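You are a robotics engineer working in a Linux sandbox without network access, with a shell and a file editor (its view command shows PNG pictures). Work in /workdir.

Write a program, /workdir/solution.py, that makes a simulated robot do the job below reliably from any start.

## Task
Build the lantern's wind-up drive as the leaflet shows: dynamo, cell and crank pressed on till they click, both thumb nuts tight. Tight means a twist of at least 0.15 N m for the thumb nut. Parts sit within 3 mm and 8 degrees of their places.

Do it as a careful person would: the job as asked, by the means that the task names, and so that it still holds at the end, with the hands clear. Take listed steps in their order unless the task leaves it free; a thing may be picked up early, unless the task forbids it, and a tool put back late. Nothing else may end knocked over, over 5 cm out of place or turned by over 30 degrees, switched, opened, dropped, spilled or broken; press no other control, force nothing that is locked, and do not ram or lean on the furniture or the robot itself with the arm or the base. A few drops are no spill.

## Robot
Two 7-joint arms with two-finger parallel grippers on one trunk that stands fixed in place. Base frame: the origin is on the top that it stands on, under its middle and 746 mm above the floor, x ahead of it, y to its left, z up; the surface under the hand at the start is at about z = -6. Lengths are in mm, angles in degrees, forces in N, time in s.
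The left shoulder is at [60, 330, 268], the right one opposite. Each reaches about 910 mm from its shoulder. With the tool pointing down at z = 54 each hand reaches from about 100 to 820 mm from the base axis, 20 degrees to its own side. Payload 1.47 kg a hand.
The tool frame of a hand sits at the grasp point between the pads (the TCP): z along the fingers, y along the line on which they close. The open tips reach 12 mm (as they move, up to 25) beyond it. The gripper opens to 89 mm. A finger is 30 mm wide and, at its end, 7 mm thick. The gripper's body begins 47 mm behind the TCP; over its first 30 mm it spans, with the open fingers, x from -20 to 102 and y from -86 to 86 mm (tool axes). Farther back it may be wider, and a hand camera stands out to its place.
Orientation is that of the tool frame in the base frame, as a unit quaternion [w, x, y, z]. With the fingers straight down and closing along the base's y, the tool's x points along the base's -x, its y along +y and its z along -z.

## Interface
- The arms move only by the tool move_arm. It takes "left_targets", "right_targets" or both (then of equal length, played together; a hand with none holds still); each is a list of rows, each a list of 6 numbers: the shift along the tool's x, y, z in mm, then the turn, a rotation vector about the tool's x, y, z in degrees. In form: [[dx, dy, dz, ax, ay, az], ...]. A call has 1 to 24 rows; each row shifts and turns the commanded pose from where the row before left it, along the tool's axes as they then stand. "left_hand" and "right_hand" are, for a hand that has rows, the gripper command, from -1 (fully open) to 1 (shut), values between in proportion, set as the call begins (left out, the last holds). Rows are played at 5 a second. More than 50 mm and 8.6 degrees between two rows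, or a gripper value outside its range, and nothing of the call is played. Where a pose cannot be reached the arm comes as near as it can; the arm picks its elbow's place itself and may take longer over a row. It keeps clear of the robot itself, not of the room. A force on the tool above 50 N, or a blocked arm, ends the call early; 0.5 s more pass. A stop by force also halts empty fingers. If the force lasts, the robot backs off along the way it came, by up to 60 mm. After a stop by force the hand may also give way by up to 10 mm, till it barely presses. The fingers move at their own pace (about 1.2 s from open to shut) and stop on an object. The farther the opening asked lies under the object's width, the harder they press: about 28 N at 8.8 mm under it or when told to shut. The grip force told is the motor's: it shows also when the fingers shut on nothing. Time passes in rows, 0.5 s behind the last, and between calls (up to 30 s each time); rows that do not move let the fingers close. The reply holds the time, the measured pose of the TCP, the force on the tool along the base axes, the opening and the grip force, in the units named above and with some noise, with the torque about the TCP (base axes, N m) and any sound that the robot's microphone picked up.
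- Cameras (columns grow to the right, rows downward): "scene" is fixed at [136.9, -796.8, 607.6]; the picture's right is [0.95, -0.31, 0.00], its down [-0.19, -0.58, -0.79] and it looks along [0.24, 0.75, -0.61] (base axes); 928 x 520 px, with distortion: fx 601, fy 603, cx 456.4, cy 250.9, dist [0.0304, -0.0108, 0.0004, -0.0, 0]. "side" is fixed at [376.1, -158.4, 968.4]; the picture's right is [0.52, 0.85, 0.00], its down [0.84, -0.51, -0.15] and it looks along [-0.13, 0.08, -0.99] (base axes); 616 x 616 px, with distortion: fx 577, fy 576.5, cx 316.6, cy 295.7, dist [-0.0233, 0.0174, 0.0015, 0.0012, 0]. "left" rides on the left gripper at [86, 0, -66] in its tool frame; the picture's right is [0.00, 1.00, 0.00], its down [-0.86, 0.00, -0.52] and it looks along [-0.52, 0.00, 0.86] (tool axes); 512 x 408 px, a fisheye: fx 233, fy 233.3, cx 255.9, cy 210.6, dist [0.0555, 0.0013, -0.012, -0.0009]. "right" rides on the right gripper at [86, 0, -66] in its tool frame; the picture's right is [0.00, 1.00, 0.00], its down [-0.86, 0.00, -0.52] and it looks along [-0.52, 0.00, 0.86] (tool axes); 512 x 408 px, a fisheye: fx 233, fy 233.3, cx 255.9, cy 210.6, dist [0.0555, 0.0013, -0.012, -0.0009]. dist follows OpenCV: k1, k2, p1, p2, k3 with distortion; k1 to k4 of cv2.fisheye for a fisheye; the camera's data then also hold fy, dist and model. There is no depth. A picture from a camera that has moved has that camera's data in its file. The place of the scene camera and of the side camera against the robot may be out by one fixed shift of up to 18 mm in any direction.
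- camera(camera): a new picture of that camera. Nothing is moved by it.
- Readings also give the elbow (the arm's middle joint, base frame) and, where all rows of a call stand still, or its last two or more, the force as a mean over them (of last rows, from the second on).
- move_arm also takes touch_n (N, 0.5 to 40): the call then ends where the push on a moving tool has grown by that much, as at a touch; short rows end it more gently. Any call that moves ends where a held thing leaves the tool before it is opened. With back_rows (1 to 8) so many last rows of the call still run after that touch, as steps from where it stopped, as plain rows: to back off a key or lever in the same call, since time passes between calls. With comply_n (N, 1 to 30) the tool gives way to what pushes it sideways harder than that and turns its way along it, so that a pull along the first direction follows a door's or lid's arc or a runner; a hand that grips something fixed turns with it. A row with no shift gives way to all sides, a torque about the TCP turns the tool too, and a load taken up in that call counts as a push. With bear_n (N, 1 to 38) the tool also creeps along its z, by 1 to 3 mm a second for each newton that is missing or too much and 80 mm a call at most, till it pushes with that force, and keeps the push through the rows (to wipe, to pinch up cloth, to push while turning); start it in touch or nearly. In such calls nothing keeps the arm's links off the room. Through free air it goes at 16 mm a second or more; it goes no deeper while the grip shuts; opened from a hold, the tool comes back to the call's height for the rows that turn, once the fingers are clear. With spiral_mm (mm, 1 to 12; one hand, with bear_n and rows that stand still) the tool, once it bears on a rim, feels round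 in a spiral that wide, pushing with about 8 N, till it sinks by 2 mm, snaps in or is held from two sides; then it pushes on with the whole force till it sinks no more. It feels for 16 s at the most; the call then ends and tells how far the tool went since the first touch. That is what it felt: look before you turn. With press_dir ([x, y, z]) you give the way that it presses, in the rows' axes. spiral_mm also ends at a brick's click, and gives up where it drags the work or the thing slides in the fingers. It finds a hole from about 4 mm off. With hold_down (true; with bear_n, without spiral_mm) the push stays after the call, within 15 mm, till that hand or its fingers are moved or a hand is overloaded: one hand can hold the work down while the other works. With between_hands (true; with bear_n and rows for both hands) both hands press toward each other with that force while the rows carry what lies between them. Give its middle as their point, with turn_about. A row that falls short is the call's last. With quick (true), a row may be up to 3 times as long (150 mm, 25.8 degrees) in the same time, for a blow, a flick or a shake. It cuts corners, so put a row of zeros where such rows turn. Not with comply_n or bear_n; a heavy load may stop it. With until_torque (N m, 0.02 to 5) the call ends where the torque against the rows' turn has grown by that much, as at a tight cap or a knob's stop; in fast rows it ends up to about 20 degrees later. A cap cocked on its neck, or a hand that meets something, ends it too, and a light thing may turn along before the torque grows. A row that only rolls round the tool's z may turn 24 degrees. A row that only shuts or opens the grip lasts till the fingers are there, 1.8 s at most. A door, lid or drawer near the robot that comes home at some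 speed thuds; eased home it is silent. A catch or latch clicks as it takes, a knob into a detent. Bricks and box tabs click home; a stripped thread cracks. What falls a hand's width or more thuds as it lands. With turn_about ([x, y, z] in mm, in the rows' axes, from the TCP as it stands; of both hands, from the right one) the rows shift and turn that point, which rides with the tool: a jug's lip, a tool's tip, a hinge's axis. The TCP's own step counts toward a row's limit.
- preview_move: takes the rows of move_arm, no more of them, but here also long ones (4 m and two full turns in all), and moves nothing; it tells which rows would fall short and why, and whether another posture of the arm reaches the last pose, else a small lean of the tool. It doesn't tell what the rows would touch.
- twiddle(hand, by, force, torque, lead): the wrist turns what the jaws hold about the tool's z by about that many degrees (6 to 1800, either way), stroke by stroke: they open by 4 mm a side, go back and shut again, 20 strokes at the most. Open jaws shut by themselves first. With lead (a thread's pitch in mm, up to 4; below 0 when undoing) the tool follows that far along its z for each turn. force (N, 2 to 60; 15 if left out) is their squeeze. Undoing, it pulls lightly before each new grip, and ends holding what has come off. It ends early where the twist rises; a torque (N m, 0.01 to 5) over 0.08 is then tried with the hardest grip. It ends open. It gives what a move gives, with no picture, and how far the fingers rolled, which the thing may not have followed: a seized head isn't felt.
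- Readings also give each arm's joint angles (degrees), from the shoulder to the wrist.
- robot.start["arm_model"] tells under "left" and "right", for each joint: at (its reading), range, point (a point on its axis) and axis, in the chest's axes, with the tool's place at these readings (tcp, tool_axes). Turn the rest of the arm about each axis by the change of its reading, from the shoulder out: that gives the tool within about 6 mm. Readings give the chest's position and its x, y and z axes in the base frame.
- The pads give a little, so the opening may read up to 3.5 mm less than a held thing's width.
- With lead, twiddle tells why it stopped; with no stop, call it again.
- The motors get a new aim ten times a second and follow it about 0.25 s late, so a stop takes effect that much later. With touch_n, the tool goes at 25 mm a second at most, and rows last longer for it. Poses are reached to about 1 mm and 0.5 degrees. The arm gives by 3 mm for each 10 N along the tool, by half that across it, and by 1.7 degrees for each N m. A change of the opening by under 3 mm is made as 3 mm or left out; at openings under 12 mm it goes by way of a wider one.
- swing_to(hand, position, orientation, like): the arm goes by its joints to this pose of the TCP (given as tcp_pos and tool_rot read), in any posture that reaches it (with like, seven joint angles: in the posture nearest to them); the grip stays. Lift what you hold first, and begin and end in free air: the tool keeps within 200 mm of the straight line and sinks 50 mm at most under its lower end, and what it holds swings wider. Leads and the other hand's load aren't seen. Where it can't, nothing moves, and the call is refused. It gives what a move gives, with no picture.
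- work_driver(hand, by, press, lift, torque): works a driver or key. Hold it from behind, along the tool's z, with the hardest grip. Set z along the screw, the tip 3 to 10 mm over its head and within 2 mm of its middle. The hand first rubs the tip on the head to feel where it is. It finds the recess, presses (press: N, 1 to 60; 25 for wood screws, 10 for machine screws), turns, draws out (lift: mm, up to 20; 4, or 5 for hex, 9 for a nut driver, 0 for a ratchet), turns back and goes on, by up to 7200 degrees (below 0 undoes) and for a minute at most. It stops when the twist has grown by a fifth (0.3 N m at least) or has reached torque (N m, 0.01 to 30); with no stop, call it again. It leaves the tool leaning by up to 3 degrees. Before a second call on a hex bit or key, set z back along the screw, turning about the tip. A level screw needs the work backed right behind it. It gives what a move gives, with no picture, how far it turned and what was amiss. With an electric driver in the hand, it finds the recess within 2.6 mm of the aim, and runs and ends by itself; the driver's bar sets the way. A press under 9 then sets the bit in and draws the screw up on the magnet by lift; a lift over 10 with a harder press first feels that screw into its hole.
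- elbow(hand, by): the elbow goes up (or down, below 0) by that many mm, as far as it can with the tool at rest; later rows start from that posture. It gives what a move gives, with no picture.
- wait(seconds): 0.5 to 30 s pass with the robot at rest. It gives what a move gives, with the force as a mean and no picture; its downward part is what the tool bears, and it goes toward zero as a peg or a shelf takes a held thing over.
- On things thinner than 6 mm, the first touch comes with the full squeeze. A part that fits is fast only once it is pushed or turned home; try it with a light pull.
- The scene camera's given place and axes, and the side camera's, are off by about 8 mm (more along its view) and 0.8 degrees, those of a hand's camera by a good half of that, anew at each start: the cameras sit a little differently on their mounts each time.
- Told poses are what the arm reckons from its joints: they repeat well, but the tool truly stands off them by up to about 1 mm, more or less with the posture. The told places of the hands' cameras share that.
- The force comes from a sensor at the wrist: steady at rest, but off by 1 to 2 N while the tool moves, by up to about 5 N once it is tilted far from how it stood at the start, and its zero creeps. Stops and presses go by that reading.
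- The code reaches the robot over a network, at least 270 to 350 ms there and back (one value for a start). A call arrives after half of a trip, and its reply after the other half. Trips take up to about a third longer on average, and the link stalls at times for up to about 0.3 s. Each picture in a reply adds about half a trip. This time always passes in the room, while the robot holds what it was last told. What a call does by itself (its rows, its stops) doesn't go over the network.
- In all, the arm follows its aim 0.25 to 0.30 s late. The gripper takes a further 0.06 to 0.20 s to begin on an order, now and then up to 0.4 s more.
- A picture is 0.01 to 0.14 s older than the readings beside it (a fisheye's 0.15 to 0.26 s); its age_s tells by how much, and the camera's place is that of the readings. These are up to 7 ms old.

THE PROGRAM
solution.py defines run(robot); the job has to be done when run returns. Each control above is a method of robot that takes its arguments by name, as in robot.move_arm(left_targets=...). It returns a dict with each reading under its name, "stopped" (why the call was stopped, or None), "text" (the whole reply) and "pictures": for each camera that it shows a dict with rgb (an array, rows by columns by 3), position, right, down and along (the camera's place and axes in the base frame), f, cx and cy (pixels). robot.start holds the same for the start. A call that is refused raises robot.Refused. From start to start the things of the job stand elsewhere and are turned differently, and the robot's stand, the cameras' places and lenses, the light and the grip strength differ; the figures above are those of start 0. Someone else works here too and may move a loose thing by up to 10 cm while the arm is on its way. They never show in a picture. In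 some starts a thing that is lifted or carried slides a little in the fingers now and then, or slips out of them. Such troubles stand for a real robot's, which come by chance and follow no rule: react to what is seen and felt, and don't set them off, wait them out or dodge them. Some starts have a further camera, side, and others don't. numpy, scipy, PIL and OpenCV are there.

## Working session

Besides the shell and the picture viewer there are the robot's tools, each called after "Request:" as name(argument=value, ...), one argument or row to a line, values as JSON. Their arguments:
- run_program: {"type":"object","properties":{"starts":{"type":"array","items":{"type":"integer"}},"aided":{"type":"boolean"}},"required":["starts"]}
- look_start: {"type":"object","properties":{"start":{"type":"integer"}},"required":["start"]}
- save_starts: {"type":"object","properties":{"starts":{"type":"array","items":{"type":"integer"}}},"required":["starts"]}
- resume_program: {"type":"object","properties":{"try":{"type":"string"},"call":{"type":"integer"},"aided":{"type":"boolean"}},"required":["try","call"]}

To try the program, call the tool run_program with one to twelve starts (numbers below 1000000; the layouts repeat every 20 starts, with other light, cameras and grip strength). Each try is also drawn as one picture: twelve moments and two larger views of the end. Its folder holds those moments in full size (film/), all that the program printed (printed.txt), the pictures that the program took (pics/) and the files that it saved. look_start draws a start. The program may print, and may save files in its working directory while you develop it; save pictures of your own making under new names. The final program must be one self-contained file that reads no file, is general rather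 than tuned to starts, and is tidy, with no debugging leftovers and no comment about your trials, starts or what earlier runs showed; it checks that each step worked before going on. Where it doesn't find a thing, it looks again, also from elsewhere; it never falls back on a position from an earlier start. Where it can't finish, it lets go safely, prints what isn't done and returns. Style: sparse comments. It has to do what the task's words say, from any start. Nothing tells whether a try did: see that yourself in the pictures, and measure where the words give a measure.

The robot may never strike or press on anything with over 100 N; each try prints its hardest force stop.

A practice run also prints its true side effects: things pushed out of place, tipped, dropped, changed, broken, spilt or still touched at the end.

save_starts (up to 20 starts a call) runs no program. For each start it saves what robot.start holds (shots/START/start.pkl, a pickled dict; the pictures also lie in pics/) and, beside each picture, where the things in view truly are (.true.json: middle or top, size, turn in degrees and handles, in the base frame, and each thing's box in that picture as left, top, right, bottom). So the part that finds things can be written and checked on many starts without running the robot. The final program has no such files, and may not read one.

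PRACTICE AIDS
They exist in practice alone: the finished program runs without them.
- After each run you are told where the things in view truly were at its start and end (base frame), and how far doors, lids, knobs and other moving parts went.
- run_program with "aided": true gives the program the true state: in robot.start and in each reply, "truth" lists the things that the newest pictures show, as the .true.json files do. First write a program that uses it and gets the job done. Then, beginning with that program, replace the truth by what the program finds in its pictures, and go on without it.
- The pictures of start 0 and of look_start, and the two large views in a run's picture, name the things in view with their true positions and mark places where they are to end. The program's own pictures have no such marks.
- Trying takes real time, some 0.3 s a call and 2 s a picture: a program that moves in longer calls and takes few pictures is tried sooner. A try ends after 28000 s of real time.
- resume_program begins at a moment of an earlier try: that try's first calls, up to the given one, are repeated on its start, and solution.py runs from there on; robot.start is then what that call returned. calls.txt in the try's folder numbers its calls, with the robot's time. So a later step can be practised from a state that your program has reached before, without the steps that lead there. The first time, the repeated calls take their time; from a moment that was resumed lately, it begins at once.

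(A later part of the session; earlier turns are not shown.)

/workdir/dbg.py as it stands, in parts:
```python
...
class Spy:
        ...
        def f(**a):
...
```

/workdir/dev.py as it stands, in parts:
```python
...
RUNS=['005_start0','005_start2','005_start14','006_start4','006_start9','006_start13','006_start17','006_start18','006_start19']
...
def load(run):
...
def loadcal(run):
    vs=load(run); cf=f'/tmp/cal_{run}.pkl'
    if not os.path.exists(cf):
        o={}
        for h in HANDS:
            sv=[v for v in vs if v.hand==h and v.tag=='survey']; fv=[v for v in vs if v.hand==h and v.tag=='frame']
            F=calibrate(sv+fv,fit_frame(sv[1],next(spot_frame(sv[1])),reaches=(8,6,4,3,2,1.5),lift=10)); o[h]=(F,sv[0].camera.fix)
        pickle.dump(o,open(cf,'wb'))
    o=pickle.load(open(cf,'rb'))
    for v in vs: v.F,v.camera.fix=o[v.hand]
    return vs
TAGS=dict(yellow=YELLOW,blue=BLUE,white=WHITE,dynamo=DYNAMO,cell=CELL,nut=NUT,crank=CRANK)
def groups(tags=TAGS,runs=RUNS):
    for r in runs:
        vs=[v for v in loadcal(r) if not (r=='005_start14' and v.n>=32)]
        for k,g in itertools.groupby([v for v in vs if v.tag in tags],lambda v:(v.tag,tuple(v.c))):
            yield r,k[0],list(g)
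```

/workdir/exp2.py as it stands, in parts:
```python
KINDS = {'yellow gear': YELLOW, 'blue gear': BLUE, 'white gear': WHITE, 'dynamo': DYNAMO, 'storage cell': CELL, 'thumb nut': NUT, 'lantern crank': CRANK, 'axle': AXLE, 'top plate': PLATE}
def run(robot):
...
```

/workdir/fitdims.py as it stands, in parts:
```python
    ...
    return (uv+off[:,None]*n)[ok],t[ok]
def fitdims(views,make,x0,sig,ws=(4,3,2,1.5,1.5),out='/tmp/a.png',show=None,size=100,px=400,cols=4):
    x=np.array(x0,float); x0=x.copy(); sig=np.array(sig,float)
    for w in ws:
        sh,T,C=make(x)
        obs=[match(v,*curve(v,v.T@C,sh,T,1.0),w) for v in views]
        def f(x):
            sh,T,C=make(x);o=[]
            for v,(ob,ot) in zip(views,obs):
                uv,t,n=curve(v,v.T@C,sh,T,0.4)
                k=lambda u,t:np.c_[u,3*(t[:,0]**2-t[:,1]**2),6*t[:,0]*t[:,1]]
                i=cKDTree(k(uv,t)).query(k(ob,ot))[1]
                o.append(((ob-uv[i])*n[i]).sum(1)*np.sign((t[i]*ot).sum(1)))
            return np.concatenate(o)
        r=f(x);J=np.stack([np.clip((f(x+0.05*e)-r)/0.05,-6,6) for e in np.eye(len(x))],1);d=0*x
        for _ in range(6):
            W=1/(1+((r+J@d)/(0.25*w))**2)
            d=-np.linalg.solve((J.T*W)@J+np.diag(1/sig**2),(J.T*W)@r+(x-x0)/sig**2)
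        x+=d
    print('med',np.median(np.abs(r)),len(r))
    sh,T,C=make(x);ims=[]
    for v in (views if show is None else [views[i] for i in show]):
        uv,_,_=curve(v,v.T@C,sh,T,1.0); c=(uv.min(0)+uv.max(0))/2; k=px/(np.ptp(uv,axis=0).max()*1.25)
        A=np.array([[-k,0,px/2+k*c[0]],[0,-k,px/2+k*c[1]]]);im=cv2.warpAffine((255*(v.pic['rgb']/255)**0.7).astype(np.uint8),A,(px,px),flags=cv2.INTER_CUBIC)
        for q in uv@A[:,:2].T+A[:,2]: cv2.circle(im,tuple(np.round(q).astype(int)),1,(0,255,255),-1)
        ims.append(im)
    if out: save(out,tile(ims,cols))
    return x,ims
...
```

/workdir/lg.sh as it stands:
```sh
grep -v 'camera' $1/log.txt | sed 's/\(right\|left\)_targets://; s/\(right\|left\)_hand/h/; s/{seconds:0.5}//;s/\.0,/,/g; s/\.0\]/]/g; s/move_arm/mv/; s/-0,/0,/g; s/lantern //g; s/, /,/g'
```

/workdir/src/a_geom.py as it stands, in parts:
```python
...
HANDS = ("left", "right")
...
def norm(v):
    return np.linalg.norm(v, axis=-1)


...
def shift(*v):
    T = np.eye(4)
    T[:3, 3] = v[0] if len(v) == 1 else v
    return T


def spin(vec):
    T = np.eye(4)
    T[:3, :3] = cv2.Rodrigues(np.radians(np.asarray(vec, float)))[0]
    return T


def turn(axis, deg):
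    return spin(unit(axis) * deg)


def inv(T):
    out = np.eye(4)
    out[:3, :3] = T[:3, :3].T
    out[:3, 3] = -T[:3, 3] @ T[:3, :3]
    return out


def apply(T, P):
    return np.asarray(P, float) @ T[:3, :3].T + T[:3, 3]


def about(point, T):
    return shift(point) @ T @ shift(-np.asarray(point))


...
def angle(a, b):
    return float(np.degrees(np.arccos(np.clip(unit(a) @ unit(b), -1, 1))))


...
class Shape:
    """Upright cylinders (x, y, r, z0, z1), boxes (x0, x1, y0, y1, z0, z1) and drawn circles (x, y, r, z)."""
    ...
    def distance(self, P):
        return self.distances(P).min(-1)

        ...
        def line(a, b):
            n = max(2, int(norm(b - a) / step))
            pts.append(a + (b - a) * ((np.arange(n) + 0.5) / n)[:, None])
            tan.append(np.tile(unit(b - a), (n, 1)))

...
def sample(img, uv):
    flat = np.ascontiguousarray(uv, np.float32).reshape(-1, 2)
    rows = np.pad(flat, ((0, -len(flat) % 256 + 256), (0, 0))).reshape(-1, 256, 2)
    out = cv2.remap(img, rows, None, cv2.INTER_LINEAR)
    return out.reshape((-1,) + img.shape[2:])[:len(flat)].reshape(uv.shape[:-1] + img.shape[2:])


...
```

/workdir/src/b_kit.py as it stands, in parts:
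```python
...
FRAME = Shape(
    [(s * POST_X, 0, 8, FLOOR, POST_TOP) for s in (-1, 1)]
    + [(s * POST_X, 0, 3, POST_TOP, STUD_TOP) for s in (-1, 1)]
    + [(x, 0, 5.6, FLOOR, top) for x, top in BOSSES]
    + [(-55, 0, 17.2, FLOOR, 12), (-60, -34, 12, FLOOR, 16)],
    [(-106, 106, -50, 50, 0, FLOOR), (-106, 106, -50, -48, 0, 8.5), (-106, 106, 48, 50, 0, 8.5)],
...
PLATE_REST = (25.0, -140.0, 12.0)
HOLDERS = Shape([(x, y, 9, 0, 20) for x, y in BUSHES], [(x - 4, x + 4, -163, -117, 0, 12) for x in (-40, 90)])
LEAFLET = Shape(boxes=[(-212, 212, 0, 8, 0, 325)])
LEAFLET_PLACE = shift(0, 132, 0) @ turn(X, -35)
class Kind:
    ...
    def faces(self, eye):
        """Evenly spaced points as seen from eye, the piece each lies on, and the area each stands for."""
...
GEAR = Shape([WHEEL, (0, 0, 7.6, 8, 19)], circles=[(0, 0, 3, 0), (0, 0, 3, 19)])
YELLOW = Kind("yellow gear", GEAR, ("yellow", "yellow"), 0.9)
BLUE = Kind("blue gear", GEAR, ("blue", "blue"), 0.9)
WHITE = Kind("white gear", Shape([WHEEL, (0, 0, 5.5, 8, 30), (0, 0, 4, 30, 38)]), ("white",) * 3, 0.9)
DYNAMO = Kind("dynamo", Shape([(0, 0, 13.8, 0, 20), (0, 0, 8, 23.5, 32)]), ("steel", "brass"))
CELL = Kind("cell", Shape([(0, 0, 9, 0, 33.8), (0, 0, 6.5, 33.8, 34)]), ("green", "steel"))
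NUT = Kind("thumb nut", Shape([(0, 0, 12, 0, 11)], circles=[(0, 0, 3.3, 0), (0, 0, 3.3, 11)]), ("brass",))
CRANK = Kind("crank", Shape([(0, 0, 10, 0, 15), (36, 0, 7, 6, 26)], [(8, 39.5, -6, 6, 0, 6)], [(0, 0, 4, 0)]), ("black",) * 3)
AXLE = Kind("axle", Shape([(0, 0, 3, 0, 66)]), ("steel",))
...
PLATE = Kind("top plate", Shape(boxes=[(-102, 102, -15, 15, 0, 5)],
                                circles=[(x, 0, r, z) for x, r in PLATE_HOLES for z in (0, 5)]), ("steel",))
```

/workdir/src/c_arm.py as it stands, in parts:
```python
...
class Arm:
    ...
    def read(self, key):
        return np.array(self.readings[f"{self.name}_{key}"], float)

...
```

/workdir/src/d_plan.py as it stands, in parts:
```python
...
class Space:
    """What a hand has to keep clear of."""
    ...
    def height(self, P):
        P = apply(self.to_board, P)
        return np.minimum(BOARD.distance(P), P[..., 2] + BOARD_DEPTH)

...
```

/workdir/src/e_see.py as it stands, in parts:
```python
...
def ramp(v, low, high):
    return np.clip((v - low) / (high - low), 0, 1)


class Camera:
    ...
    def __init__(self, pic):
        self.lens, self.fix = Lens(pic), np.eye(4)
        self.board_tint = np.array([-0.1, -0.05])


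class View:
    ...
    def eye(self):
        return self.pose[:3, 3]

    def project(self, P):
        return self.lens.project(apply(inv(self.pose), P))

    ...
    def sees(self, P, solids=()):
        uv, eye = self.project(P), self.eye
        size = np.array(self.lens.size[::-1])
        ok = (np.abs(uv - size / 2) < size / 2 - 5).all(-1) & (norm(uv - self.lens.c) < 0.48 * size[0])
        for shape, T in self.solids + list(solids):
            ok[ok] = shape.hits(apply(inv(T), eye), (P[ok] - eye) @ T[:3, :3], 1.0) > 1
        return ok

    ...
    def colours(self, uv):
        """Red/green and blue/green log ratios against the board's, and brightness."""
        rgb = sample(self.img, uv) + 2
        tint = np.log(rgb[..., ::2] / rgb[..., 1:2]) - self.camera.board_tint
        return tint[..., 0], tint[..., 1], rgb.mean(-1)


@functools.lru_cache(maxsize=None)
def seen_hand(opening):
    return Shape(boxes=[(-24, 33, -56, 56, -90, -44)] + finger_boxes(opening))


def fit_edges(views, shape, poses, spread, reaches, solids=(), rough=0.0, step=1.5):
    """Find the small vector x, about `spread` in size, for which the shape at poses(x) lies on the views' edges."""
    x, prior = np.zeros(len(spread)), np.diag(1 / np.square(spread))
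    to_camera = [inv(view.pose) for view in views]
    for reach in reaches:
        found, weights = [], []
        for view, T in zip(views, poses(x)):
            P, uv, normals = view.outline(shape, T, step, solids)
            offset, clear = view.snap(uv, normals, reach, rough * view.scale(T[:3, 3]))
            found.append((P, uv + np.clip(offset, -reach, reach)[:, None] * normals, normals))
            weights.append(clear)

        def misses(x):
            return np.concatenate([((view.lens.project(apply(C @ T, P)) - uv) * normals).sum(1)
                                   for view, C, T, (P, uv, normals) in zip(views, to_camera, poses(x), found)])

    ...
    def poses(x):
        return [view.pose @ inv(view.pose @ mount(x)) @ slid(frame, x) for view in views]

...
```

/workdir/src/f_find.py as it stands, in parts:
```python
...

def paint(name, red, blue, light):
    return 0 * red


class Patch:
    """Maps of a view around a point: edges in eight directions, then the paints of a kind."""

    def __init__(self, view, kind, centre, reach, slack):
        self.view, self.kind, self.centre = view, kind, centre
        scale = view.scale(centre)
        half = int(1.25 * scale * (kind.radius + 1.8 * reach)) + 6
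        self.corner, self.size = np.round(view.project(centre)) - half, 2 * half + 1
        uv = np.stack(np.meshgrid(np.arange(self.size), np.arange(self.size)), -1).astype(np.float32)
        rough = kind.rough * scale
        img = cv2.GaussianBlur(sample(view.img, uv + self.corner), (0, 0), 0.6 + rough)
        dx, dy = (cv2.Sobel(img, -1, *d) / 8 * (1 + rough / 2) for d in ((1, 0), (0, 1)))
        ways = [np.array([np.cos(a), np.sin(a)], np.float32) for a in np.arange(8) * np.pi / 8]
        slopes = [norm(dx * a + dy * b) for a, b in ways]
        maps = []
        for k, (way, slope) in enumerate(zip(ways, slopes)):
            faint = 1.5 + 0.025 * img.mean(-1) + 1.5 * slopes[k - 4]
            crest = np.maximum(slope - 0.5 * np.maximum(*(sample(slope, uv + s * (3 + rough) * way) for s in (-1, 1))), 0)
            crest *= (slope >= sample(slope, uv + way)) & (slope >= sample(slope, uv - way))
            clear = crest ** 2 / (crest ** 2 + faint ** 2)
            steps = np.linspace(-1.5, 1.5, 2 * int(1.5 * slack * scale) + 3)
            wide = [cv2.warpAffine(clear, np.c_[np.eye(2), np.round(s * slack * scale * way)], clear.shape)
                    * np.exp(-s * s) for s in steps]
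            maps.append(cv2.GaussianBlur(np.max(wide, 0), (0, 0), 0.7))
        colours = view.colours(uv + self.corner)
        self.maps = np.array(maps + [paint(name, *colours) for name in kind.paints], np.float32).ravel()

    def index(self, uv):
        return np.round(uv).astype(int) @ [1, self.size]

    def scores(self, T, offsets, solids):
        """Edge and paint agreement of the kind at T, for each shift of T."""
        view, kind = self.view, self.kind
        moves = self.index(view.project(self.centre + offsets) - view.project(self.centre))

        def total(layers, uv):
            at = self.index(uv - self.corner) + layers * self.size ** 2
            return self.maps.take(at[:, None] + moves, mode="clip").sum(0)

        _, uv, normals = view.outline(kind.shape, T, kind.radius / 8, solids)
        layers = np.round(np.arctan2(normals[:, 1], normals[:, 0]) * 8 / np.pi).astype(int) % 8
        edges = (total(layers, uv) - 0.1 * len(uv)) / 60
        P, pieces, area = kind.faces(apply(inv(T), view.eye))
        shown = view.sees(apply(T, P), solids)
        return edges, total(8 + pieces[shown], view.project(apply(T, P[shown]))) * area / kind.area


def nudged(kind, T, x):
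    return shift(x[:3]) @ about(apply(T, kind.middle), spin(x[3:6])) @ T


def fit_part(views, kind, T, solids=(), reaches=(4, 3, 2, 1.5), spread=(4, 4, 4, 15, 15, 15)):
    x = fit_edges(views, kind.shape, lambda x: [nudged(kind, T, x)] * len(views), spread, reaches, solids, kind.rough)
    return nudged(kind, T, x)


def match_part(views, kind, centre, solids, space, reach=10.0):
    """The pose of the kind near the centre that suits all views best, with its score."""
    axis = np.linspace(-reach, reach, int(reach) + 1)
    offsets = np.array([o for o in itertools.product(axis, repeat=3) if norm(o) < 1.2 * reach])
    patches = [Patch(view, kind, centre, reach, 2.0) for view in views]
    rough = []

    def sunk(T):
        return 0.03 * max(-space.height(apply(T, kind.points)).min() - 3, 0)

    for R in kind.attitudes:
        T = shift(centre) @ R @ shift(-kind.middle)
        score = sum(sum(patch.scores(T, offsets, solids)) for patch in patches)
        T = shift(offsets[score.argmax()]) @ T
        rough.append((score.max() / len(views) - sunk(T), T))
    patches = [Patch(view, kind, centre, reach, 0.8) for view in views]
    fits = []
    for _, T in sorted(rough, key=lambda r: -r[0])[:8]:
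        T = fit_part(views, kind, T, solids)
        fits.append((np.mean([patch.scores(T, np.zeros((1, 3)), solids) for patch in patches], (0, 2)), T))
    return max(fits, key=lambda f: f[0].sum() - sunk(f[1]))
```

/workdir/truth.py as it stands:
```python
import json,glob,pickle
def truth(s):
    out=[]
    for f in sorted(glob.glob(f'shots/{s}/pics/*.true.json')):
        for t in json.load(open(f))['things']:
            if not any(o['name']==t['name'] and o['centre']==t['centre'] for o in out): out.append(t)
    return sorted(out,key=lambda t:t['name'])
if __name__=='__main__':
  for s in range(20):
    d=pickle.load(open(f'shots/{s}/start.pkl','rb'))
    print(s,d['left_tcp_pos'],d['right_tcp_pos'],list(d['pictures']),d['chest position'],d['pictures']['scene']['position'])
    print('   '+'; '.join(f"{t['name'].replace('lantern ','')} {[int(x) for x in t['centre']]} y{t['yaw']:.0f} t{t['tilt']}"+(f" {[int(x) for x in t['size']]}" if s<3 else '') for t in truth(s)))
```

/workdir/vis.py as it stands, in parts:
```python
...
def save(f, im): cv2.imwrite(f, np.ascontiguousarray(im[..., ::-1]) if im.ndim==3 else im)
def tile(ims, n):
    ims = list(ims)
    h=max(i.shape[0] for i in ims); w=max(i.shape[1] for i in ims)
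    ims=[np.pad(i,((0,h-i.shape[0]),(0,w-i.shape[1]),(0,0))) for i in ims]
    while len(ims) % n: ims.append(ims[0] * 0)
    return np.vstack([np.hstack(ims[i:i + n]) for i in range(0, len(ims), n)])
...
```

```bash
cd /workdir && python3 - <<'E'
s=open('/workdir/src/e_see.py').read()
s=s.replace("self.board_tint = np.array([-0.1, -0.05])","self.board_tint = np.array([-0.05, -0.05])")
s+='''

def balance(view, frame):
    """Take the camera's colour cast from the board round the frame."""
    P = apply(frame, list(itertools.product(range(-240, 241, 10), range(-110, 111, 10), [0])))
    red, blue, _ = view.colours(view.project(P[view.sees(P, [(FRAME, frame)])]))
    view.camera.board_tint = view.camera.board_tint + [np.median(red), np.median(blue)]
'''
open('/workdir/src/e_see.py','w').write(s)
s=open('/workdir/dev.py').read()
s=s.replace("    for v in vs: v.F,v.camera.fix=o[v.hand]\n","    for v in vs: v.F,v.camera.fix=o[v.hand]\n    for h in HANDS:\n        v=[v for v in vs if v.hand==h][1]; balance(v,v.F)\n")
open('/workdir/dev.py','w').write(s)
E
cat > /tmp/s.py <<'E'
from dev import *
res=pickle.load(open('/tmp/poses.pkl','rb'))
from collections import defaultdict
S=defaultdict(list)
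rng=np.random.default_rng(0)
for r,tag,g in groups():
    k=TAGS[tag];T=res[r,g[0].n]
    for v in g:
        P,pc,_=k.faces(apply(inv(T),v.eye)); P=apply(T,P)
        a=np.arange(0,6.28,0.1); c=apply(inv(v.F),apply(T,k.middle)); Q=np.stack([c[0]+(k.radius+15)*np.cos(a),c[1]+(k.radius+15)*np.sin(a),0*a],1)
        d=Shape(boxes=[(-260,260,-200,330,-90,90)]).distance(Q); Q[d>0,2]=-9
        C=np.array(v.colours(v.project(apply(v.F,Q)))).T; L=np.median(C[:,2]); C=np.c_[C,C[:,2]/L]
        S['wood'].append(C[d>8]); S['board'].append(C[d<-10])
        C=np.array(v.colours(v.project(P))).T; C=np.c_[C,C[:,2]/L]
        for i,n in enumerate(k.paints): S[n+('2' if tag=='dynamo' else '')].append(C[pc==i])
ims=[]
for n,l in S.items():
    C=np.vstack(l); 
    if len(C)<200: continue
    im=np.full((360,720,3),255,np.uint8)
    for t in np.arange(-1.5,1.6,0.25):
        cv2.line(im,(int(180+t*150),0),(int(180+t*150),360),(0,0,0) if t==0 else (210,210,210)); cv2.line(im,(0,int(150-t*150)),(720,int(150-t*150)),(0,0,0) if t==0 else (210,210,210))
    for t in np.arange(0,2.4,0.25): cv2.line(im,(int(400+t*130),0),(int(400+t*130),360),(0,0,0) if t in(0,1) else (210,210,210))
    for c in C[rng.permutation(len(C))[:4000]]:
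        y=int(np.clip(150-c[1]*150,0,359)); im[y,int(np.clip(180+c[0]*150,0,359))]=(200,0,0); im[y,int(np.clip(400+c[3]*130,0,719))]=(0,0,200)
    cv2.putText(im,n,(5,20),0,0.7,(0,0,0),2); ims.append(im)
save('/tmp/a.png',tile(ims,2))
E
python3 - < /tmp/s.py
```

```text
(no output)
```

View /tmp/a.png

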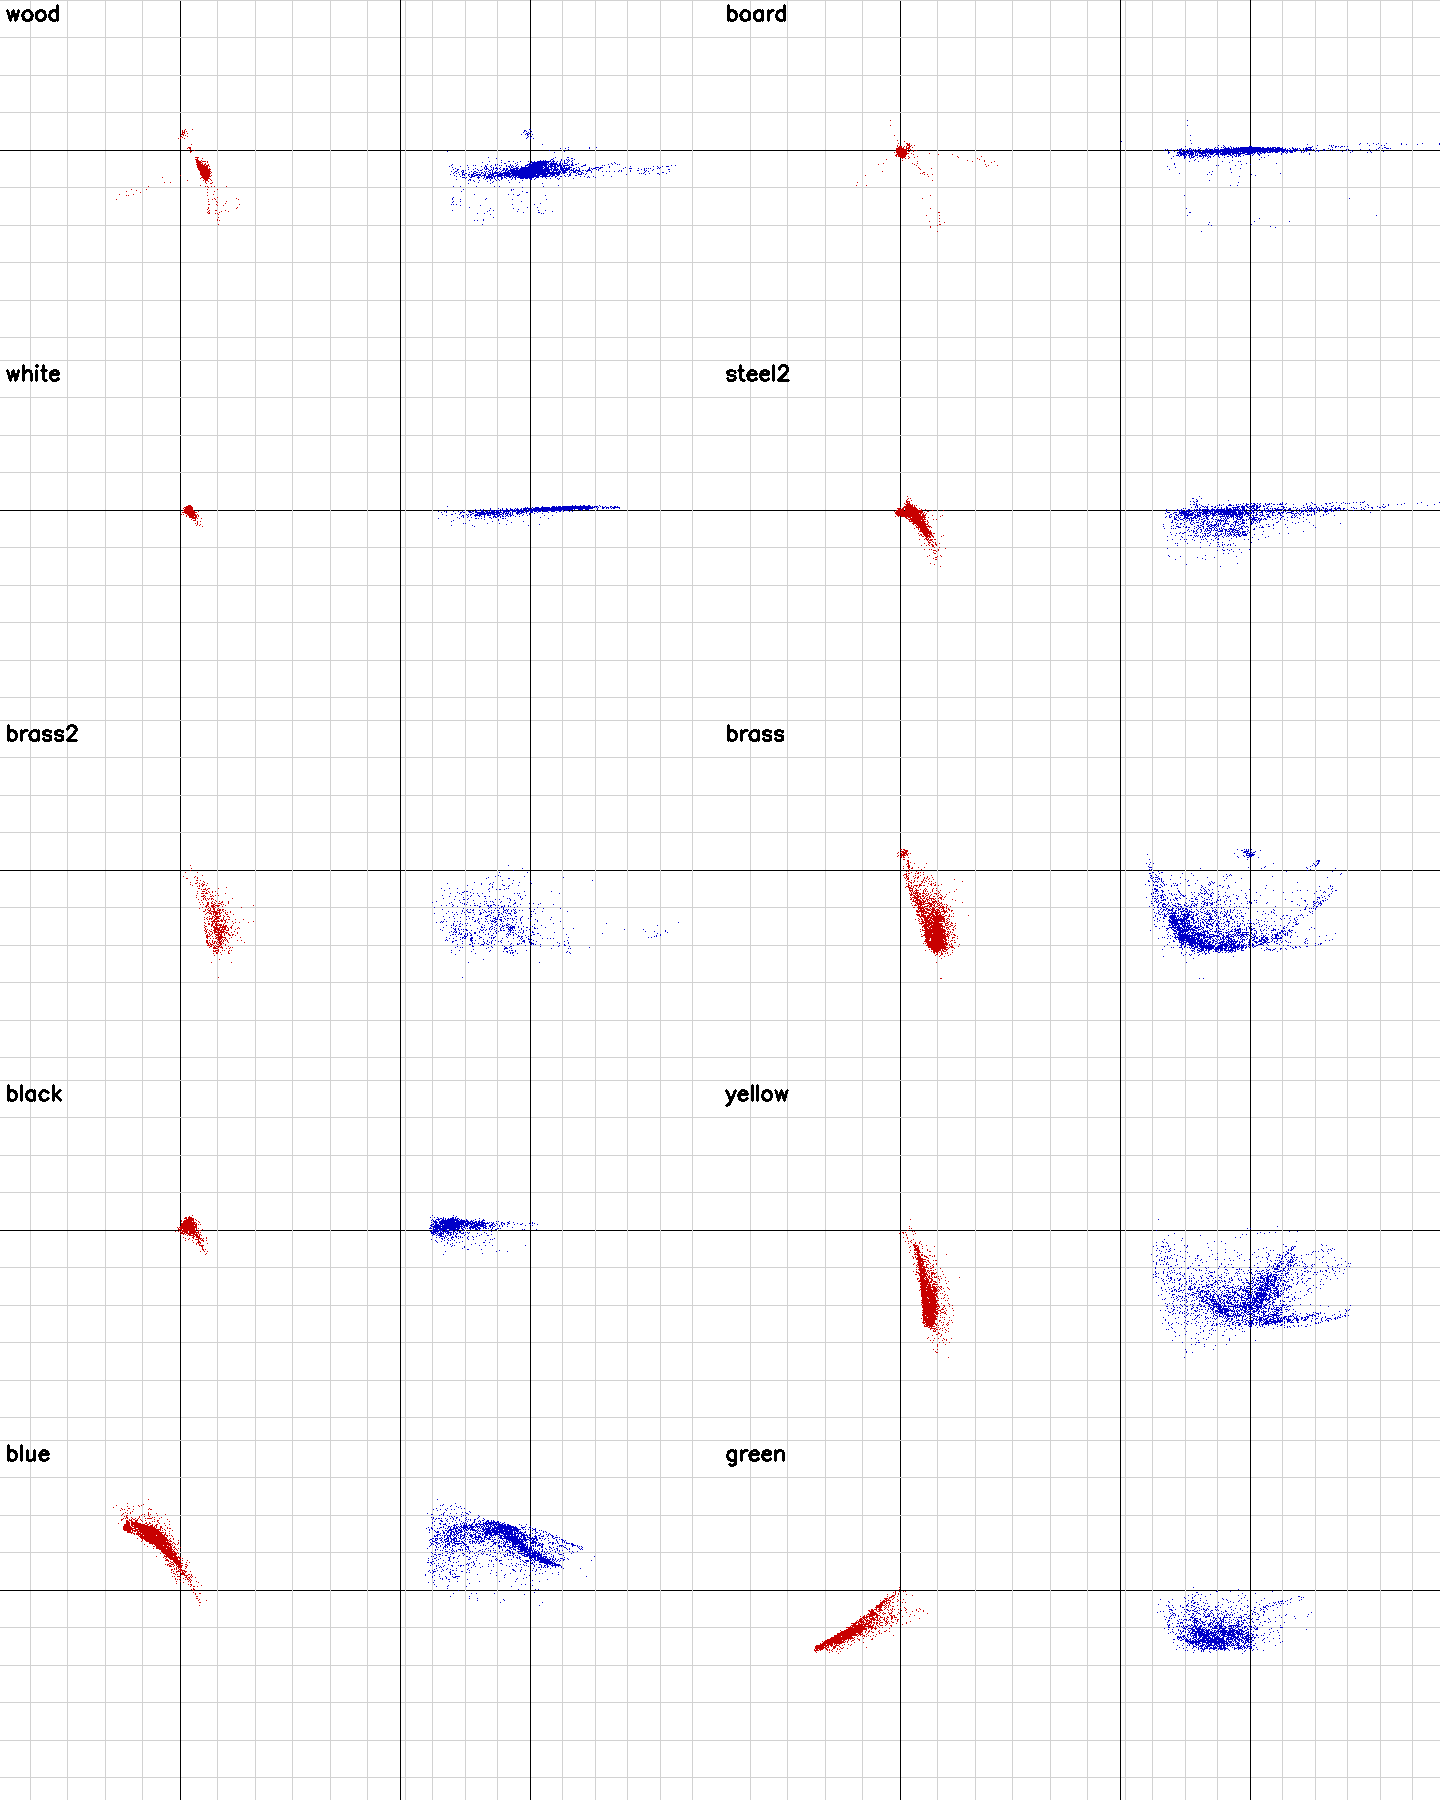

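```bash
cd /workdir && python3 - <<'E'
s=open('/workdir/src/b_kit.py').read()
s=s.replace('(0, 0, 10, 0, 15), (36, 0, 7, 6, 26)','(0, 0, 10, 0, 15.5), (36, 0, 7, 6, 27.5)')
s=s.replace('Shape([(0, 0, 12, 0, 11)], circles=[(0, 0, 3.3, 0), (0, 0, 3.3, 11)])','Shape([(0, 0, 12, 0, 10.6)], circles=[(0, 0, 3.3, 0), (0, 0, 3.3, 10.6)])')
open('/workdir/src/b_kit.py','w').write(s)
s=open('/workdir/src/e_see.py').read()
s=s.replace('''        return tint[..., 0], tint[..., 1], rgb.mean(-1)
''','''        return tint[..., 0], tint[..., 1], rgb.mean(-1)

    @functools.cached_property
    def ambient(self):
        return cv2.medianBlur(self.img.mean(-1).astype(np.uint8), 151).astype(np.float32) + 1

    def paint(self, name, uv):
        """How much each pixel looks like the paint, from -1 to 1."""
        red, blue, light = self.colours(uv)
        shade = light / (sample(self.ambient, uv) + 1)
        gold = ramp(-blue, 0.18, 0.3) * ramp(red, 0, 0.08) * ramp(red, 0.5, 0.4)
        green = ramp(-red, 0.05, 0.16) * ramp(-blue, 0.02, 0.1)
        grey = ramp(red, 0.015, 0.04) * ramp(red, 0.14, 0.09) * ramp(blue, -0.08, -0.03) * ramp(blue, 0.12, 0.08)
        return 2 * {
            "yellow": np.maximum(gold, 0.5 * ramp(light, 215, 235)),
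            "brass": np.maximum(gold, 0.5 * ramp(light, 215, 235)),
            "green": green,
            "blue": ramp(blue - red, 0.07, 0.17) * ramp(blue, 0.03, 0.1),
            "white": grey * ramp(shade, 0.4, 1.0),
            "black": (0.35 + 0.65 * grey) * ramp(shade, 0.95, 0.6) * (1 - gold),
            "steel": (0.5 + 0.15 * grey) * (1 - np.maximum(gold, green)),
        }[name] - 1
''')
open('/workdir/src/e_see.py','w').write(s)
s=open('/workdir/src/f_find.py').read()
a=s.index('def paint'); b=s.index('class Patch')
s=s[:a]+s[b:]
s=s.replace('''        colours = view.colours(uv + self.corner)
        self.maps = np.array(maps + [paint(name, *colours) for name in kind.paints], np.float32).ravel()
''','''        self.maps = np.array(maps + [view.paint(name, uv + self.corner) for name in kind.paints], np.float32).ravel()
''')
a=s.index('def nudged')
s=s[:a]+'''def nudged(kind, T, x):
    return shift(x[:3]) @ about(apply(T, kind.middle), spin(x[3:6])) @ T


def fit_part(views, kind, T, solids, spread=(4, 4, 4, 15, 15, 15), reaches=(4, 3, 2, 1.5)):
    """Each view may stand a little off its told place."""
    def poses(x):
        pose = nudged(kind, T, x)
        return [shift(own) @ pose for own in x[6:].reshape(-1, 3)]

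    spread = list(spread) + [0.1] * 3 * len(views)
    return nudged(kind, T, fit_edges(views, kind.shape, poses, spread, reaches, solids, kind.rough))


def match_part(views, kind, centre, solids, space, reach=10.0):
    """The pose of the kind near the centre that suits all views best: (score, pose)."""
    def unsupported(T):
        low = space.height(apply(T, kind.points)).min()
        return 0.05 * max(-low - 3, 0) + 0.02 * np.clip(low - 8, 0, 10)

    slack = max(2.0, reach / 6)
    axis = np.arange(-reach, reach + 0.1, slack)
    offsets = np.array([o for o in itertools.product(axis, repeat=3) if norm(o) < 1.2 * reach])
    patches = [Patch(view, kind, centre, reach, slack) for view in views]
    rough = []
    for R in kind.attitudes:
        T = shift(centre) @ R @ shift(-kind.middle)
        score = np.mean([patch.scores(T, offsets, solids) for patch in patches], 0)
        T = shift(offsets[score.argmax()]) @ T
        rough.append((score.max() - unsupported(T), T))
    patches = [Patch(view, kind, centre, reach, 0.8) for view in views]
    fits = [fit_part(views, kind, T, solids) for _, T in sorted(rough, key=lambda r: -r[0])[:8]]
    return max(((np.mean([patch.scores(T, np.zeros((1, 3)), solids) for patch in patches]) - unsupported(T), T)
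                for T in fits), key=lambda f: f[0])


def spot_part(views, kind, solids, board):
    """Places where the views agree on the kind's paint, the likeliest first."""
    cell, name = 4.0, max(kind.paints, key=lambda name: name != "steel")
    xs, ys = np.arange(-440, 441, cell), np.arange(-330, 250, cell)
    blur = min(0.25 * kind.radius, 5 if name == "brass" else 8) / cell
    P = apply(board, np.stack(np.meshgrid(xs, ys, [-2, 7, 17, 28.0]), -1))
    votes, voters = 0, 0.4
    for view in views:
        shown = view.sees(P, solids)
        votes = votes + shown * np.maximum(view.paint(name, view.project(P)), 0)
        voters = voters + shown
    heat = ndimage.gaussian_filter(votes / voters, (blur, blur, 0))
    heat -= 0.7 * ndimage.gaussian_filter(heat, (kind.radius / cell,) * 2 + (0,))
    found = []
    while heat.max() > 0.12 and len(found) < 5:
        best = np.unravel_index(heat.argmax(), heat.shape)
        found.append((heat.max(), P[best]))
        heat[norm((P - P[best])[..., :2]) < kind.radius + 8] = 0
    return found
'''
s=s.replace("return edges, total(8 + pieces[shown], view.project(apply(T, P[shown]))) * area / kind.area","return edges + 0.6 * total(8 + pieces[shown], view.project(apply(T, P[shown]))) * area / kind.area")
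open('/workdir/src/f_find.py','w').write(s)
E
cat > /tmp/s.py <<'E'
from dev import *
from collections import defaultdict
res={};S=defaultdict(list)
for r,tag,g in groups():
    k=TAGS[tag]; t0=time.time()
    s,T=match_part(g,k,g[0].c+[4,-4,3],[(FRAME,g[0].F)],Space(g[0].F,None),10)
    tt=min((t for v in g for t in v.truth),key=lambda t:norm(np.array(t['centre'])-g[0].c))
    a=angle(T[:3,2],Z); a=min(a,180-a) if tag=='nut' else a
    if abs(a-tt['tilt'])>3 or norm(apply(T,k.middle)-g[0].c)>3: print(r[9:],tag,len(g),s,apply(T,k.middle)-g[0].c,round(a),tt['tilt'],round(time.time()-t0,1))
    res[r,g[0].n]=T;S[tag].append(s)
for k in S: print(k,np.array(S[k]))
pickle.dump(res,open('/tmp/poses.pkl','wb'))
E
cat > /tmp/s2.py <<'E'
from dev import *
from truth import truth
N=dict(yellow='yellow gear',blue='blue gear',white='white gear',dynamo='dynamo',cell='storage cell',nut='thumb nut',crank='lantern crank')
ROBOT=Shape([(60,s*330,66,-20,400) for s in (-1,1)]+[(0,0,52,-20,90)],[(-30,142,s*330-82,s*330+82,-20,8) for s in (-1,1)])
for r in RUNS:
    vs=[v for v in loadcal(r) if v.tag=='survey']; F=vs[0].F; tr=truth(int(r[9:]))
    solids=[(FRAME,F),(HOLDERS,F),(LEAFLET,F@LEAFLET_PLACE),(PLATE.shape,F@shift(PLATE_REST)),(ROBOT,np.eye(4))]
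    o=r[9:]+' ';t0=time.time()
    for tag in ('yellow','blue','white','cell','crank','nut'):
        o+=f' |{tag}:'
        for h,p in spot_part(vs,TAGS[tag],solids,F):
            t=min(tr,key=lambda t:norm(t['centre']-p)); d=norm(t['centre']-p)
            o+=f" {h:.2f}"[0:1]+f"{h:.2f}"[1:]+(f"{t['name'].replace('lantern ','')[0]}{d:.0f}" if d<35 else '?')
    print(o,round(time.time()-t0))
E
python3 - < /tmp/s.py & python3 - < /tmp/s2.py > /tmp/o2; wait; cat /tmp/o2
```

```text
0 white 1 1.0908756113759006 [ 1.45 -3.24  0.13] 13 0 0.5
0 nut 3 1.021938807054253 [0.13 0.47 1.28] 3 0 1.1
2 dynamo 3 0.5220395274710264 [ 0.4   0.77 -0.51] 29 25 1.2
2 nut 3 1.1090160562502838 [0.16 0.45 1.4 ] 4 0 1.0
14 nut 3 1.111886920667848 [0.28 0.18 2.29] 5 0 1.1
4 crank 3 0.7980375364991034 [-0.46 -0.54  1.66] 114 111 5.0
9 dynamo 3 0.46099555192463404 [ 1.18 -0.12 -0.06] 6 0 1.2
9 nut 3 1.107921117927596 [ 0.92 -0.   -0.26] 4 0 1.1
13 dynamo 3 0.46343389261968637 [-1.23 -0.59  0.16] 3 0 1.2
13 nut 3 1.1703953013687551 [-0.11 -0.55  0.71] 5 0 1.1
17 nut 3 1.1889668645724407 [-0.78  0.43  0.85] 5 0 1.1
17 crank 3 0.6930403851671249 [-1.89 -1.09  0.83] 95 102 5.0
17 yellow 3 0.9219681289986046 [ 0.9   0.69 -9.48] 179 0 1.5
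17 blue 3 1.1464468629566629 [-0.48  0.54  3.17] 1 0 1.5
18 nut 3 1.047168889716228 [-0.13  0.4  -0.07] 36 31 1.2
18 crank 3 0.7632816660398857 [-1.57  0.17  0.42] 87 90 5.1
19 nut 3 0.9502208863782604 [0.74 0.56 1.84] 5 0 1.1
white [1.09 0.94 0.86 0.9  0.82 0.8  0.84 0.94 0.99]
dynamo [0.45 0.52 0.48 0.4  0.46 0.46 0.45 0.45 0.59]
nut [1.02 1.05 0.77 1.11 0.27 1.11 1.1  1.12 1.11 1.01 1.02 1.17 1.1  1.19 1.06 1.05 0.95 0.82]
crank [0.75 0.47 0.8  0.78 0.67 0.69 0.76 0.67]
yellow [1.1  0.88 1.1  1.16 0.79 1.05 0.92 1.14 1.03]
blue [1.06 1.1  1.11 1.02 1.05 1.11 1.15 1.04 1.12]
cell [0.8  0.83 0.96 0.89 0.93 0.84 0.95 0.97]
0  |yellow: .68y31 .66t3 .64y17 .44t6 .42d13 |blue: .67b22 .61b28 |white: .70w12 .68? .64? .64? .63? |cell: .69s9 .42? |crank: .48? .48c18 .47? .43? .40c34 |nut: .73d13 .68t13 .54y23 .53y21 .52y30 6
2  |yellow: .70y22 .65t3 .53t6 .44y28 .35d12 |blue: .69b34 .66b15 |white: .71w14 .68? .67? .64? .64? |cell: .72s9 .51s26 |crank: .54? .48? .48? .44c20 .44? |nut: .71t14 .69d18 .67t7 .54t32 .53y20 6
14  |yellow: .69y28 .61t4 .57y22 .54t3 .18y29 |blue: .66b23 .59b27 .19b33 .17? |white: .71w10 .68? .67? .65? .64? |cell: .68s13 .57s18 .41? |crank: .52? .41? .36? .36? .33c15 |nut: .70t13 .69t7 .54y27 .54y21 .53y21 6
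4  |yellow: .69y27 .65y22 .61t4 .59t7 .40d12 |blue: .69b22 .19b26 .17a31 |white: .71w7 .67? .66? .64? .64? |cell: .69s13 .18s23 |crank: .57? .52? .51c12 .47? .42? |nut: .71d12 .71t4 .65t4 .53y23 .53y20 6
9  |yellow: .68y21 .61t4 .58t3 .37d12 .35? |blue: .70b28 .54b21 .18b29 |white: .72w13 .68? .67? .65? .64? |cell: .69s6 |crank: .60? .48? .47? .45c27 .37c19 |nut: .72t4 .70d12 .67t27 .65t7 .53y20 6
13  |yellow: .67y10 .64t3 .61t13 .47? .40y32 |blue: .68b22 .42b28 |white: .71w10 .68? .67? .65? .64? |cell: .71s9 .33s29 .23p34 |crank: .53? .52? .46c15 .38? .31? |nut: .71t16 .68d13 .64t13 .63t15 .53y22 6
17  |yellow: .68y22 .66t8 .62t11 .51y29 .45d18 |blue: .65b19 .60b23 .18? .16b28 |white: .70w15 .68? .67? .64? .64? |cell: .67s3 |crank: .56? .54? .52? .48c8 .47? |nut: .69d11 .68t5 .67t15 .64t31 .52y17 6
18  |yellow: .68y7 .67t2 .60t7 .42d13 .33? |blue: .68b22 .60b19 |white: .68? .67? .66w20 .65? .64? |cell: .70s2 |crank: .64? .54? .48? .40c24 .39? |nut: .71d13 .70t13 .64t8 .53y22 .53y19 6
19  |yellow: .69y15 .66t3 .46y26 .41t6 |blue: .69b33 .63b15 |white: .71w11 .68? .66? .64? .64? |cell: .70s2 |crank: .51? .51? .47c17 .45? .43? |nut: .71t3 .59t8 .54y22 .53y21 .53y17 6
```

```bash
cd /workdir && cat > /tmp/s2.py <<'E'
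from dev import *
ROBOT=Shape([(60,s*330,66,-20,400) for s in (-1,1)]+[(0,0,52,-20,90)],[(-30,142,s*330-82,s*330+82,-20,8) for s in (-1,1)])
ims=[]
for r in ['005_start0','005_start14','006_start13']:
    vs=[v for v in loadcal(r) if v.tag=='survey']; F=vs[0].F
    solids=[(FRAME,F),(HOLDERS,F),(LEAFLET,F@LEAFLET_PLACE),(PLATE.shape,F@shift(PLATE_REST)),(ROBOT,np.eye(4))]
    P=apply(F,np.stack(np.meshgrid(np.arange(-480,481,1.6),np.arange(330,-380,-1.6),[-2]),-1))[:,:,0]
    sh=[v.sees(P,solids) for v in vs]
    ims.append((sum(s[...,None]*sample(v.img,v.project(P)) for v,s in zip(vs,sh))/(sum(sh)+1e-3)[...,None]).astype(np.uint8))
    for n in ('white','black'):
        h=sum(s*np.maximum(v.paint(n,v.project(P)),0) for v,s in zip(vs,sh))/(sum(sh)+.4); ims.append(np.dstack([(255*h).astype(np.uint8)]*3))
save('/tmp/a.png',tile(ims,3))
E
python3 - < /tmp/s2.py
```

```text
(no output)
```

View /tmp/a.png

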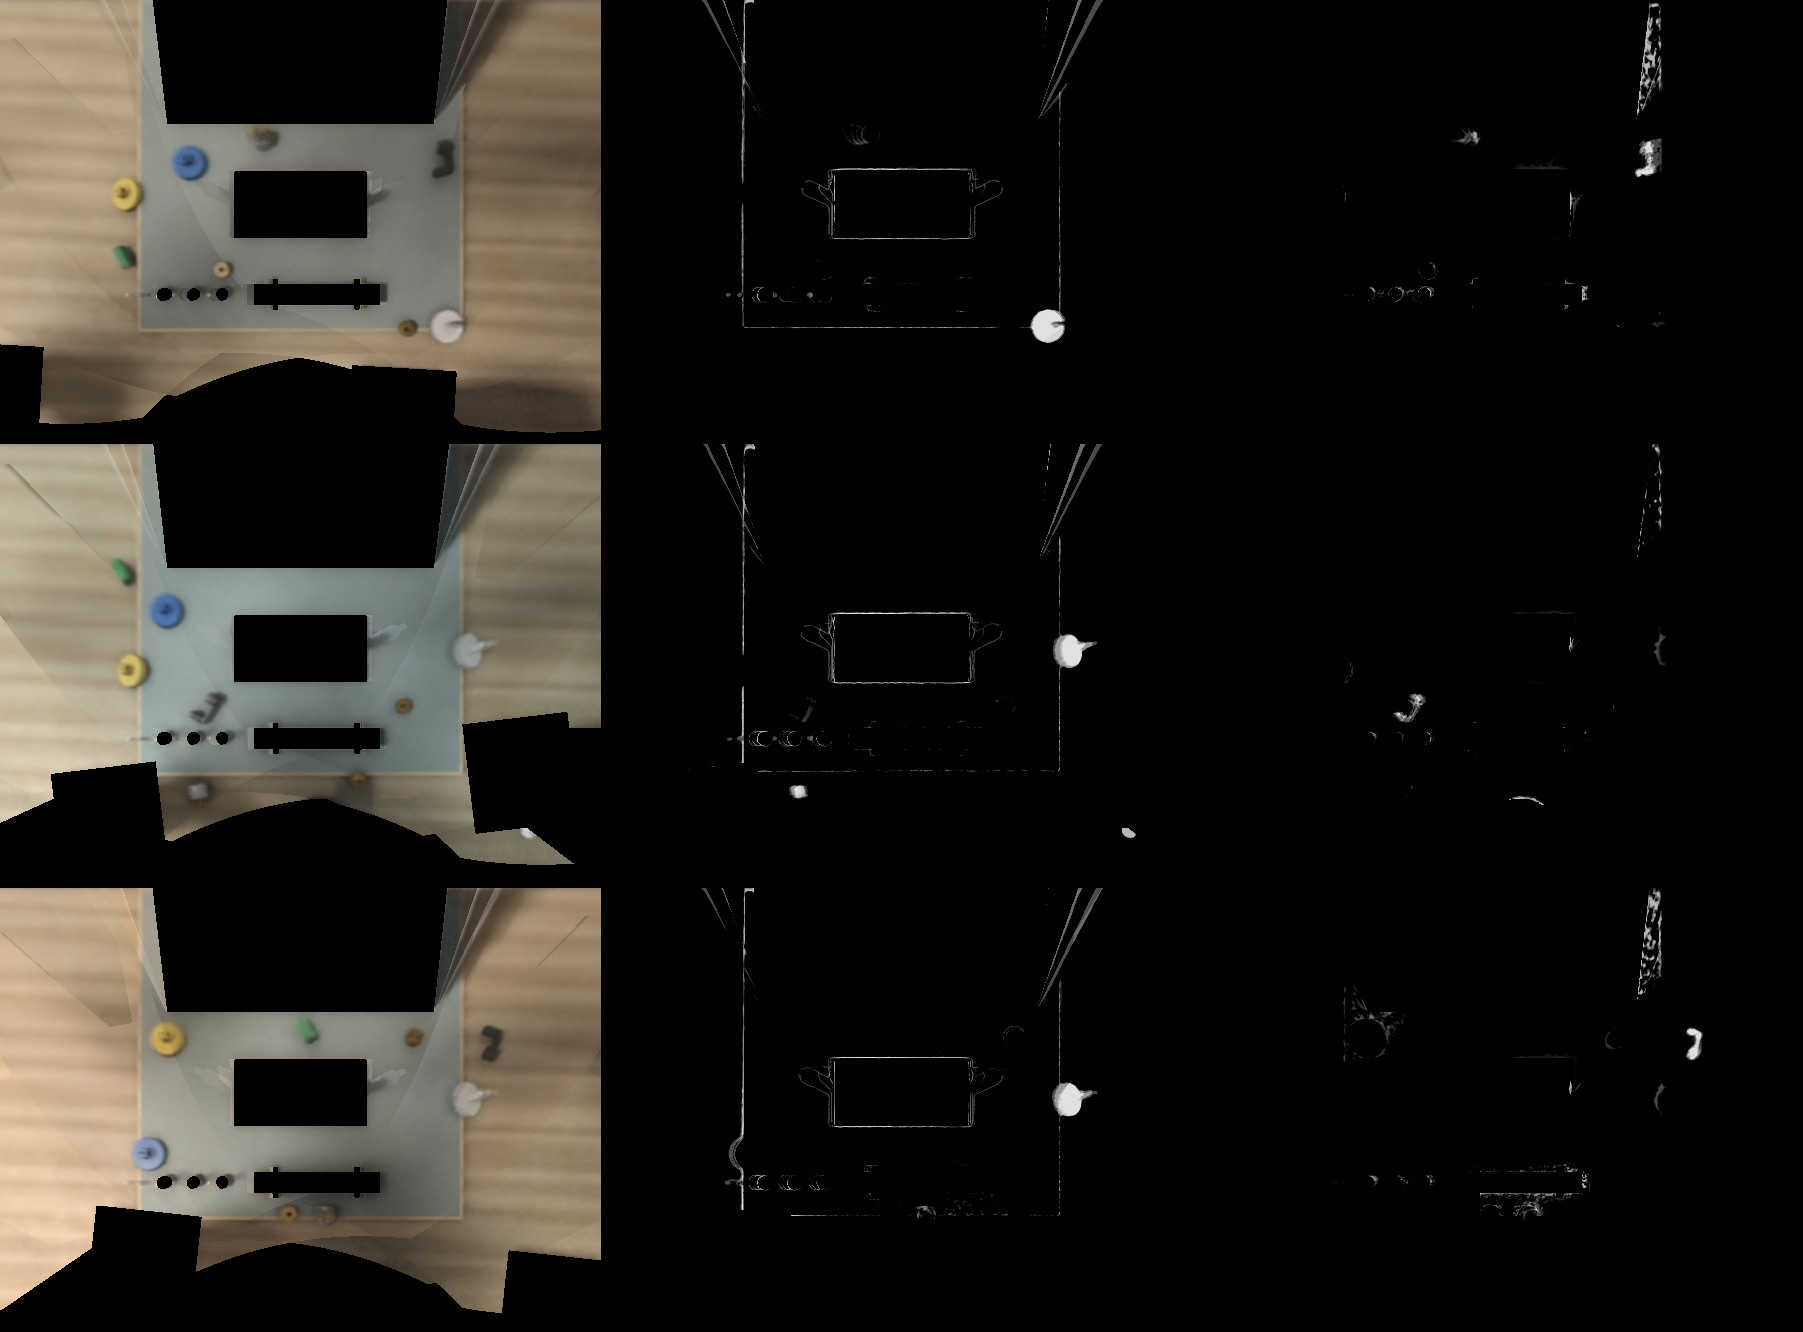

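```bash
cd /workdir && cat > /tmp/s.py <<'E'
from dev import *
import fitdims as fd, io, contextlib
M=dict(
 axle=(lambda d:Shape([(0,0,d[0],0,d[1]),(0,0,d[2],0,d[3])],circles=[(0,0,d[4],d[3])]),[3,66,9,20,3.6]),
 plate=(lambda d:Shape(boxes=[(-d[0],d[0],-15,15,0,5),(d[6]-d[8],d[6]+d[8],-d[9],d[9],-12,0),(d[7]-d[8],d[7]+d[8],-d[9],d[9],-12,0)],circles=[(x,0,r,5) for x,r in ((-90,d[1]),(90,d[1]),(d[4],d[2]),(10,d[2]),(d[5],d[3]))]),[102,3.6,3.6,6.5,-22.5,42.5,-65,65,4,23]))
show=[]
for tag,(mk,d0) in M.items():
    out=[]
    for r,_,g in groups([tag]):
        if len(g)<3: continue
        T=g[0].F@(shift(-170,-140,0) if tag=='axle' else shift(PLATE_REST))
        for v in g: v.T=v.pose
        with contextlib.redirect_stdout(io.StringIO()):
            x,ims=fd.fitdims(g,lambda x:(mk(x[4:]),T@shift(x[:3])@turn(Z,x[3]),np.eye(4)),[0]*4+d0,[2,2,2,1]+[2.5]*len(d0),out=None,px=300 if tag=='axle' else 600,ws=(6,4,3,2,1.5))
        out.append(x)
        show+=[(tag,ims[1])]
    print(tag,len(out),np.median(out,0),np.std(out,0))
save('/tmp/a.png',np.vstack([tile([i for t,i in show if t=='axle'][:6],6),tile([i for t,i in show if t=='plate'][:3],3)]))
E
python3 - < /tmp/s.py; sh lg.sh runs/004_start0 | grep -n -i 'spiral\|twiddle' | cut -c1-520 | head -8
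```

```text
axle 8 [-0.2   0.17 -0.05  0.    2.96 64.99  9.98 19.41  4.05] [0.56 0.51 0.54 0.02 0.09 0.7  0.1  0.52 0.15]
plate 9 [  0.11  -0.06   0.02  -0.03 102.52   3.45   3.47   6.45 -22.53  42.74 -63.72  63.16   2.78  24.66] [0.13 0.21 0.4  0.07 0.32 0.09 0.09 0.08 0.16 0.2  0.39 0.4  0.31 0.5 ]
26:21 r mv {bear_n:30,spiral_mm:3,[0,0,0,0,0,0]} t51.9 p[386.1,-95.3,44.5] F[4.3,-2.7,9] M[-0.15,-0.13,0.02] o27.5 g28.3  the right tool went since the first touch: [-2,-1,-0.1]
51:43 r mv {bear_n:10,spiral_mm:3,[0,0,0,0,0,0]} t97.7 p[385.7,-128.8,80.3] F[-0.4,0.5,0.3] M[-0.13,0.03,0] o5.7 g26.7 stopped in row 3 (right hand): it sank and bears again,or is held from two sides; the commanded pose is now the measured one the right tool went since the first touch: [-5.2,-1.7,-24.8] | stopped in row 3 (right hand): it sank and bears again,or is held from two sides; the commanded pose is now the measured one
76:65 r mv {bear_n:10,spiral_mm:3,[0,0,0,0,0,0]} t138.6 p[396.2,-160.7,80.4] F[0,0.6,0.8] M[-0.09,0.04,0.01] o5.9 g26.7 stopped in row 3 (right hand): it sank and bears again,or is held from two sides; the commanded pose is now the measured one the right tool went since the first touch: [3.1,-0.6,-34.5] | stopped in row 3 (right hand): it sank and bears again,or is held from two sides; the commanded pose is now the measured one
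101:87 r mv {bear_n:10,spiral_mm:3,[0,0,0,0,0,0]} t179.1 p[398,-195.4,81] F[-0.6,0.1,0.6] M[-0.04,0.09,0.01] o5.9 g27.0 stopped in row 3 (right hand): it sank and bears again,or is held from two sides; the commanded pose is now the measured one the right tool went since the first touch: [3.3,-1.3,-44.4] | stopped in row 3 (right hand): it sank and bears again,or is held from two sides; the commanded pose is now the measured one
126:109 r mv {bear_n:10,spiral_mm:3,[0,0,0,0,0,0]} t240.5 p[392.8,-157.3,66.9] F[-2.9,0.8,9.1] M[-0.1,0,0.01] o49.1 g27.1  the right tool went since the first touch: [-0.3,2.9,-0.2]
151:131 r mv {bear_n:10,spiral_mm:3,[0,0,0,0,0,0]} t282.6 p[386.1,-144.4,92.9] F[0,0.7,1.2] M[-0.18,0.04,-0.05] o30.0 g27.7 stopped in row 3 (right hand): it sank and bears again,or is held from two sides; the commanded pose is now the measured one the right tool went since the first touch: [-4.6,-0.9,-8.1] | stopped in row 3 (right hand): it sank and bears again,or is held from two sides; the commanded pose is now the measured one
176:153 r mv {bear_n:6,spiral_mm:3,[0,0,0,0,0,0]} t340.7 p[399.9,-239.5,105.8] F[-1,2.9,5.9] M[0.01,0.11,-0.02] o23.2 g28.2  the right tool went since the first touch: [2.9,0.2,-0.1]
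178:155 r twiddle {by:1800,force:15,torque:0.2,lead:1.0} t360.3 p[395.2,-241.8,103.6] F[0.1,0.6,0] M[-0.06,0.01,0.01] o0.0 g23.4 the grip shut on nothing fingers rolled: 60.0 | strokes: 1 | stopped: the grip shut on nothing
```

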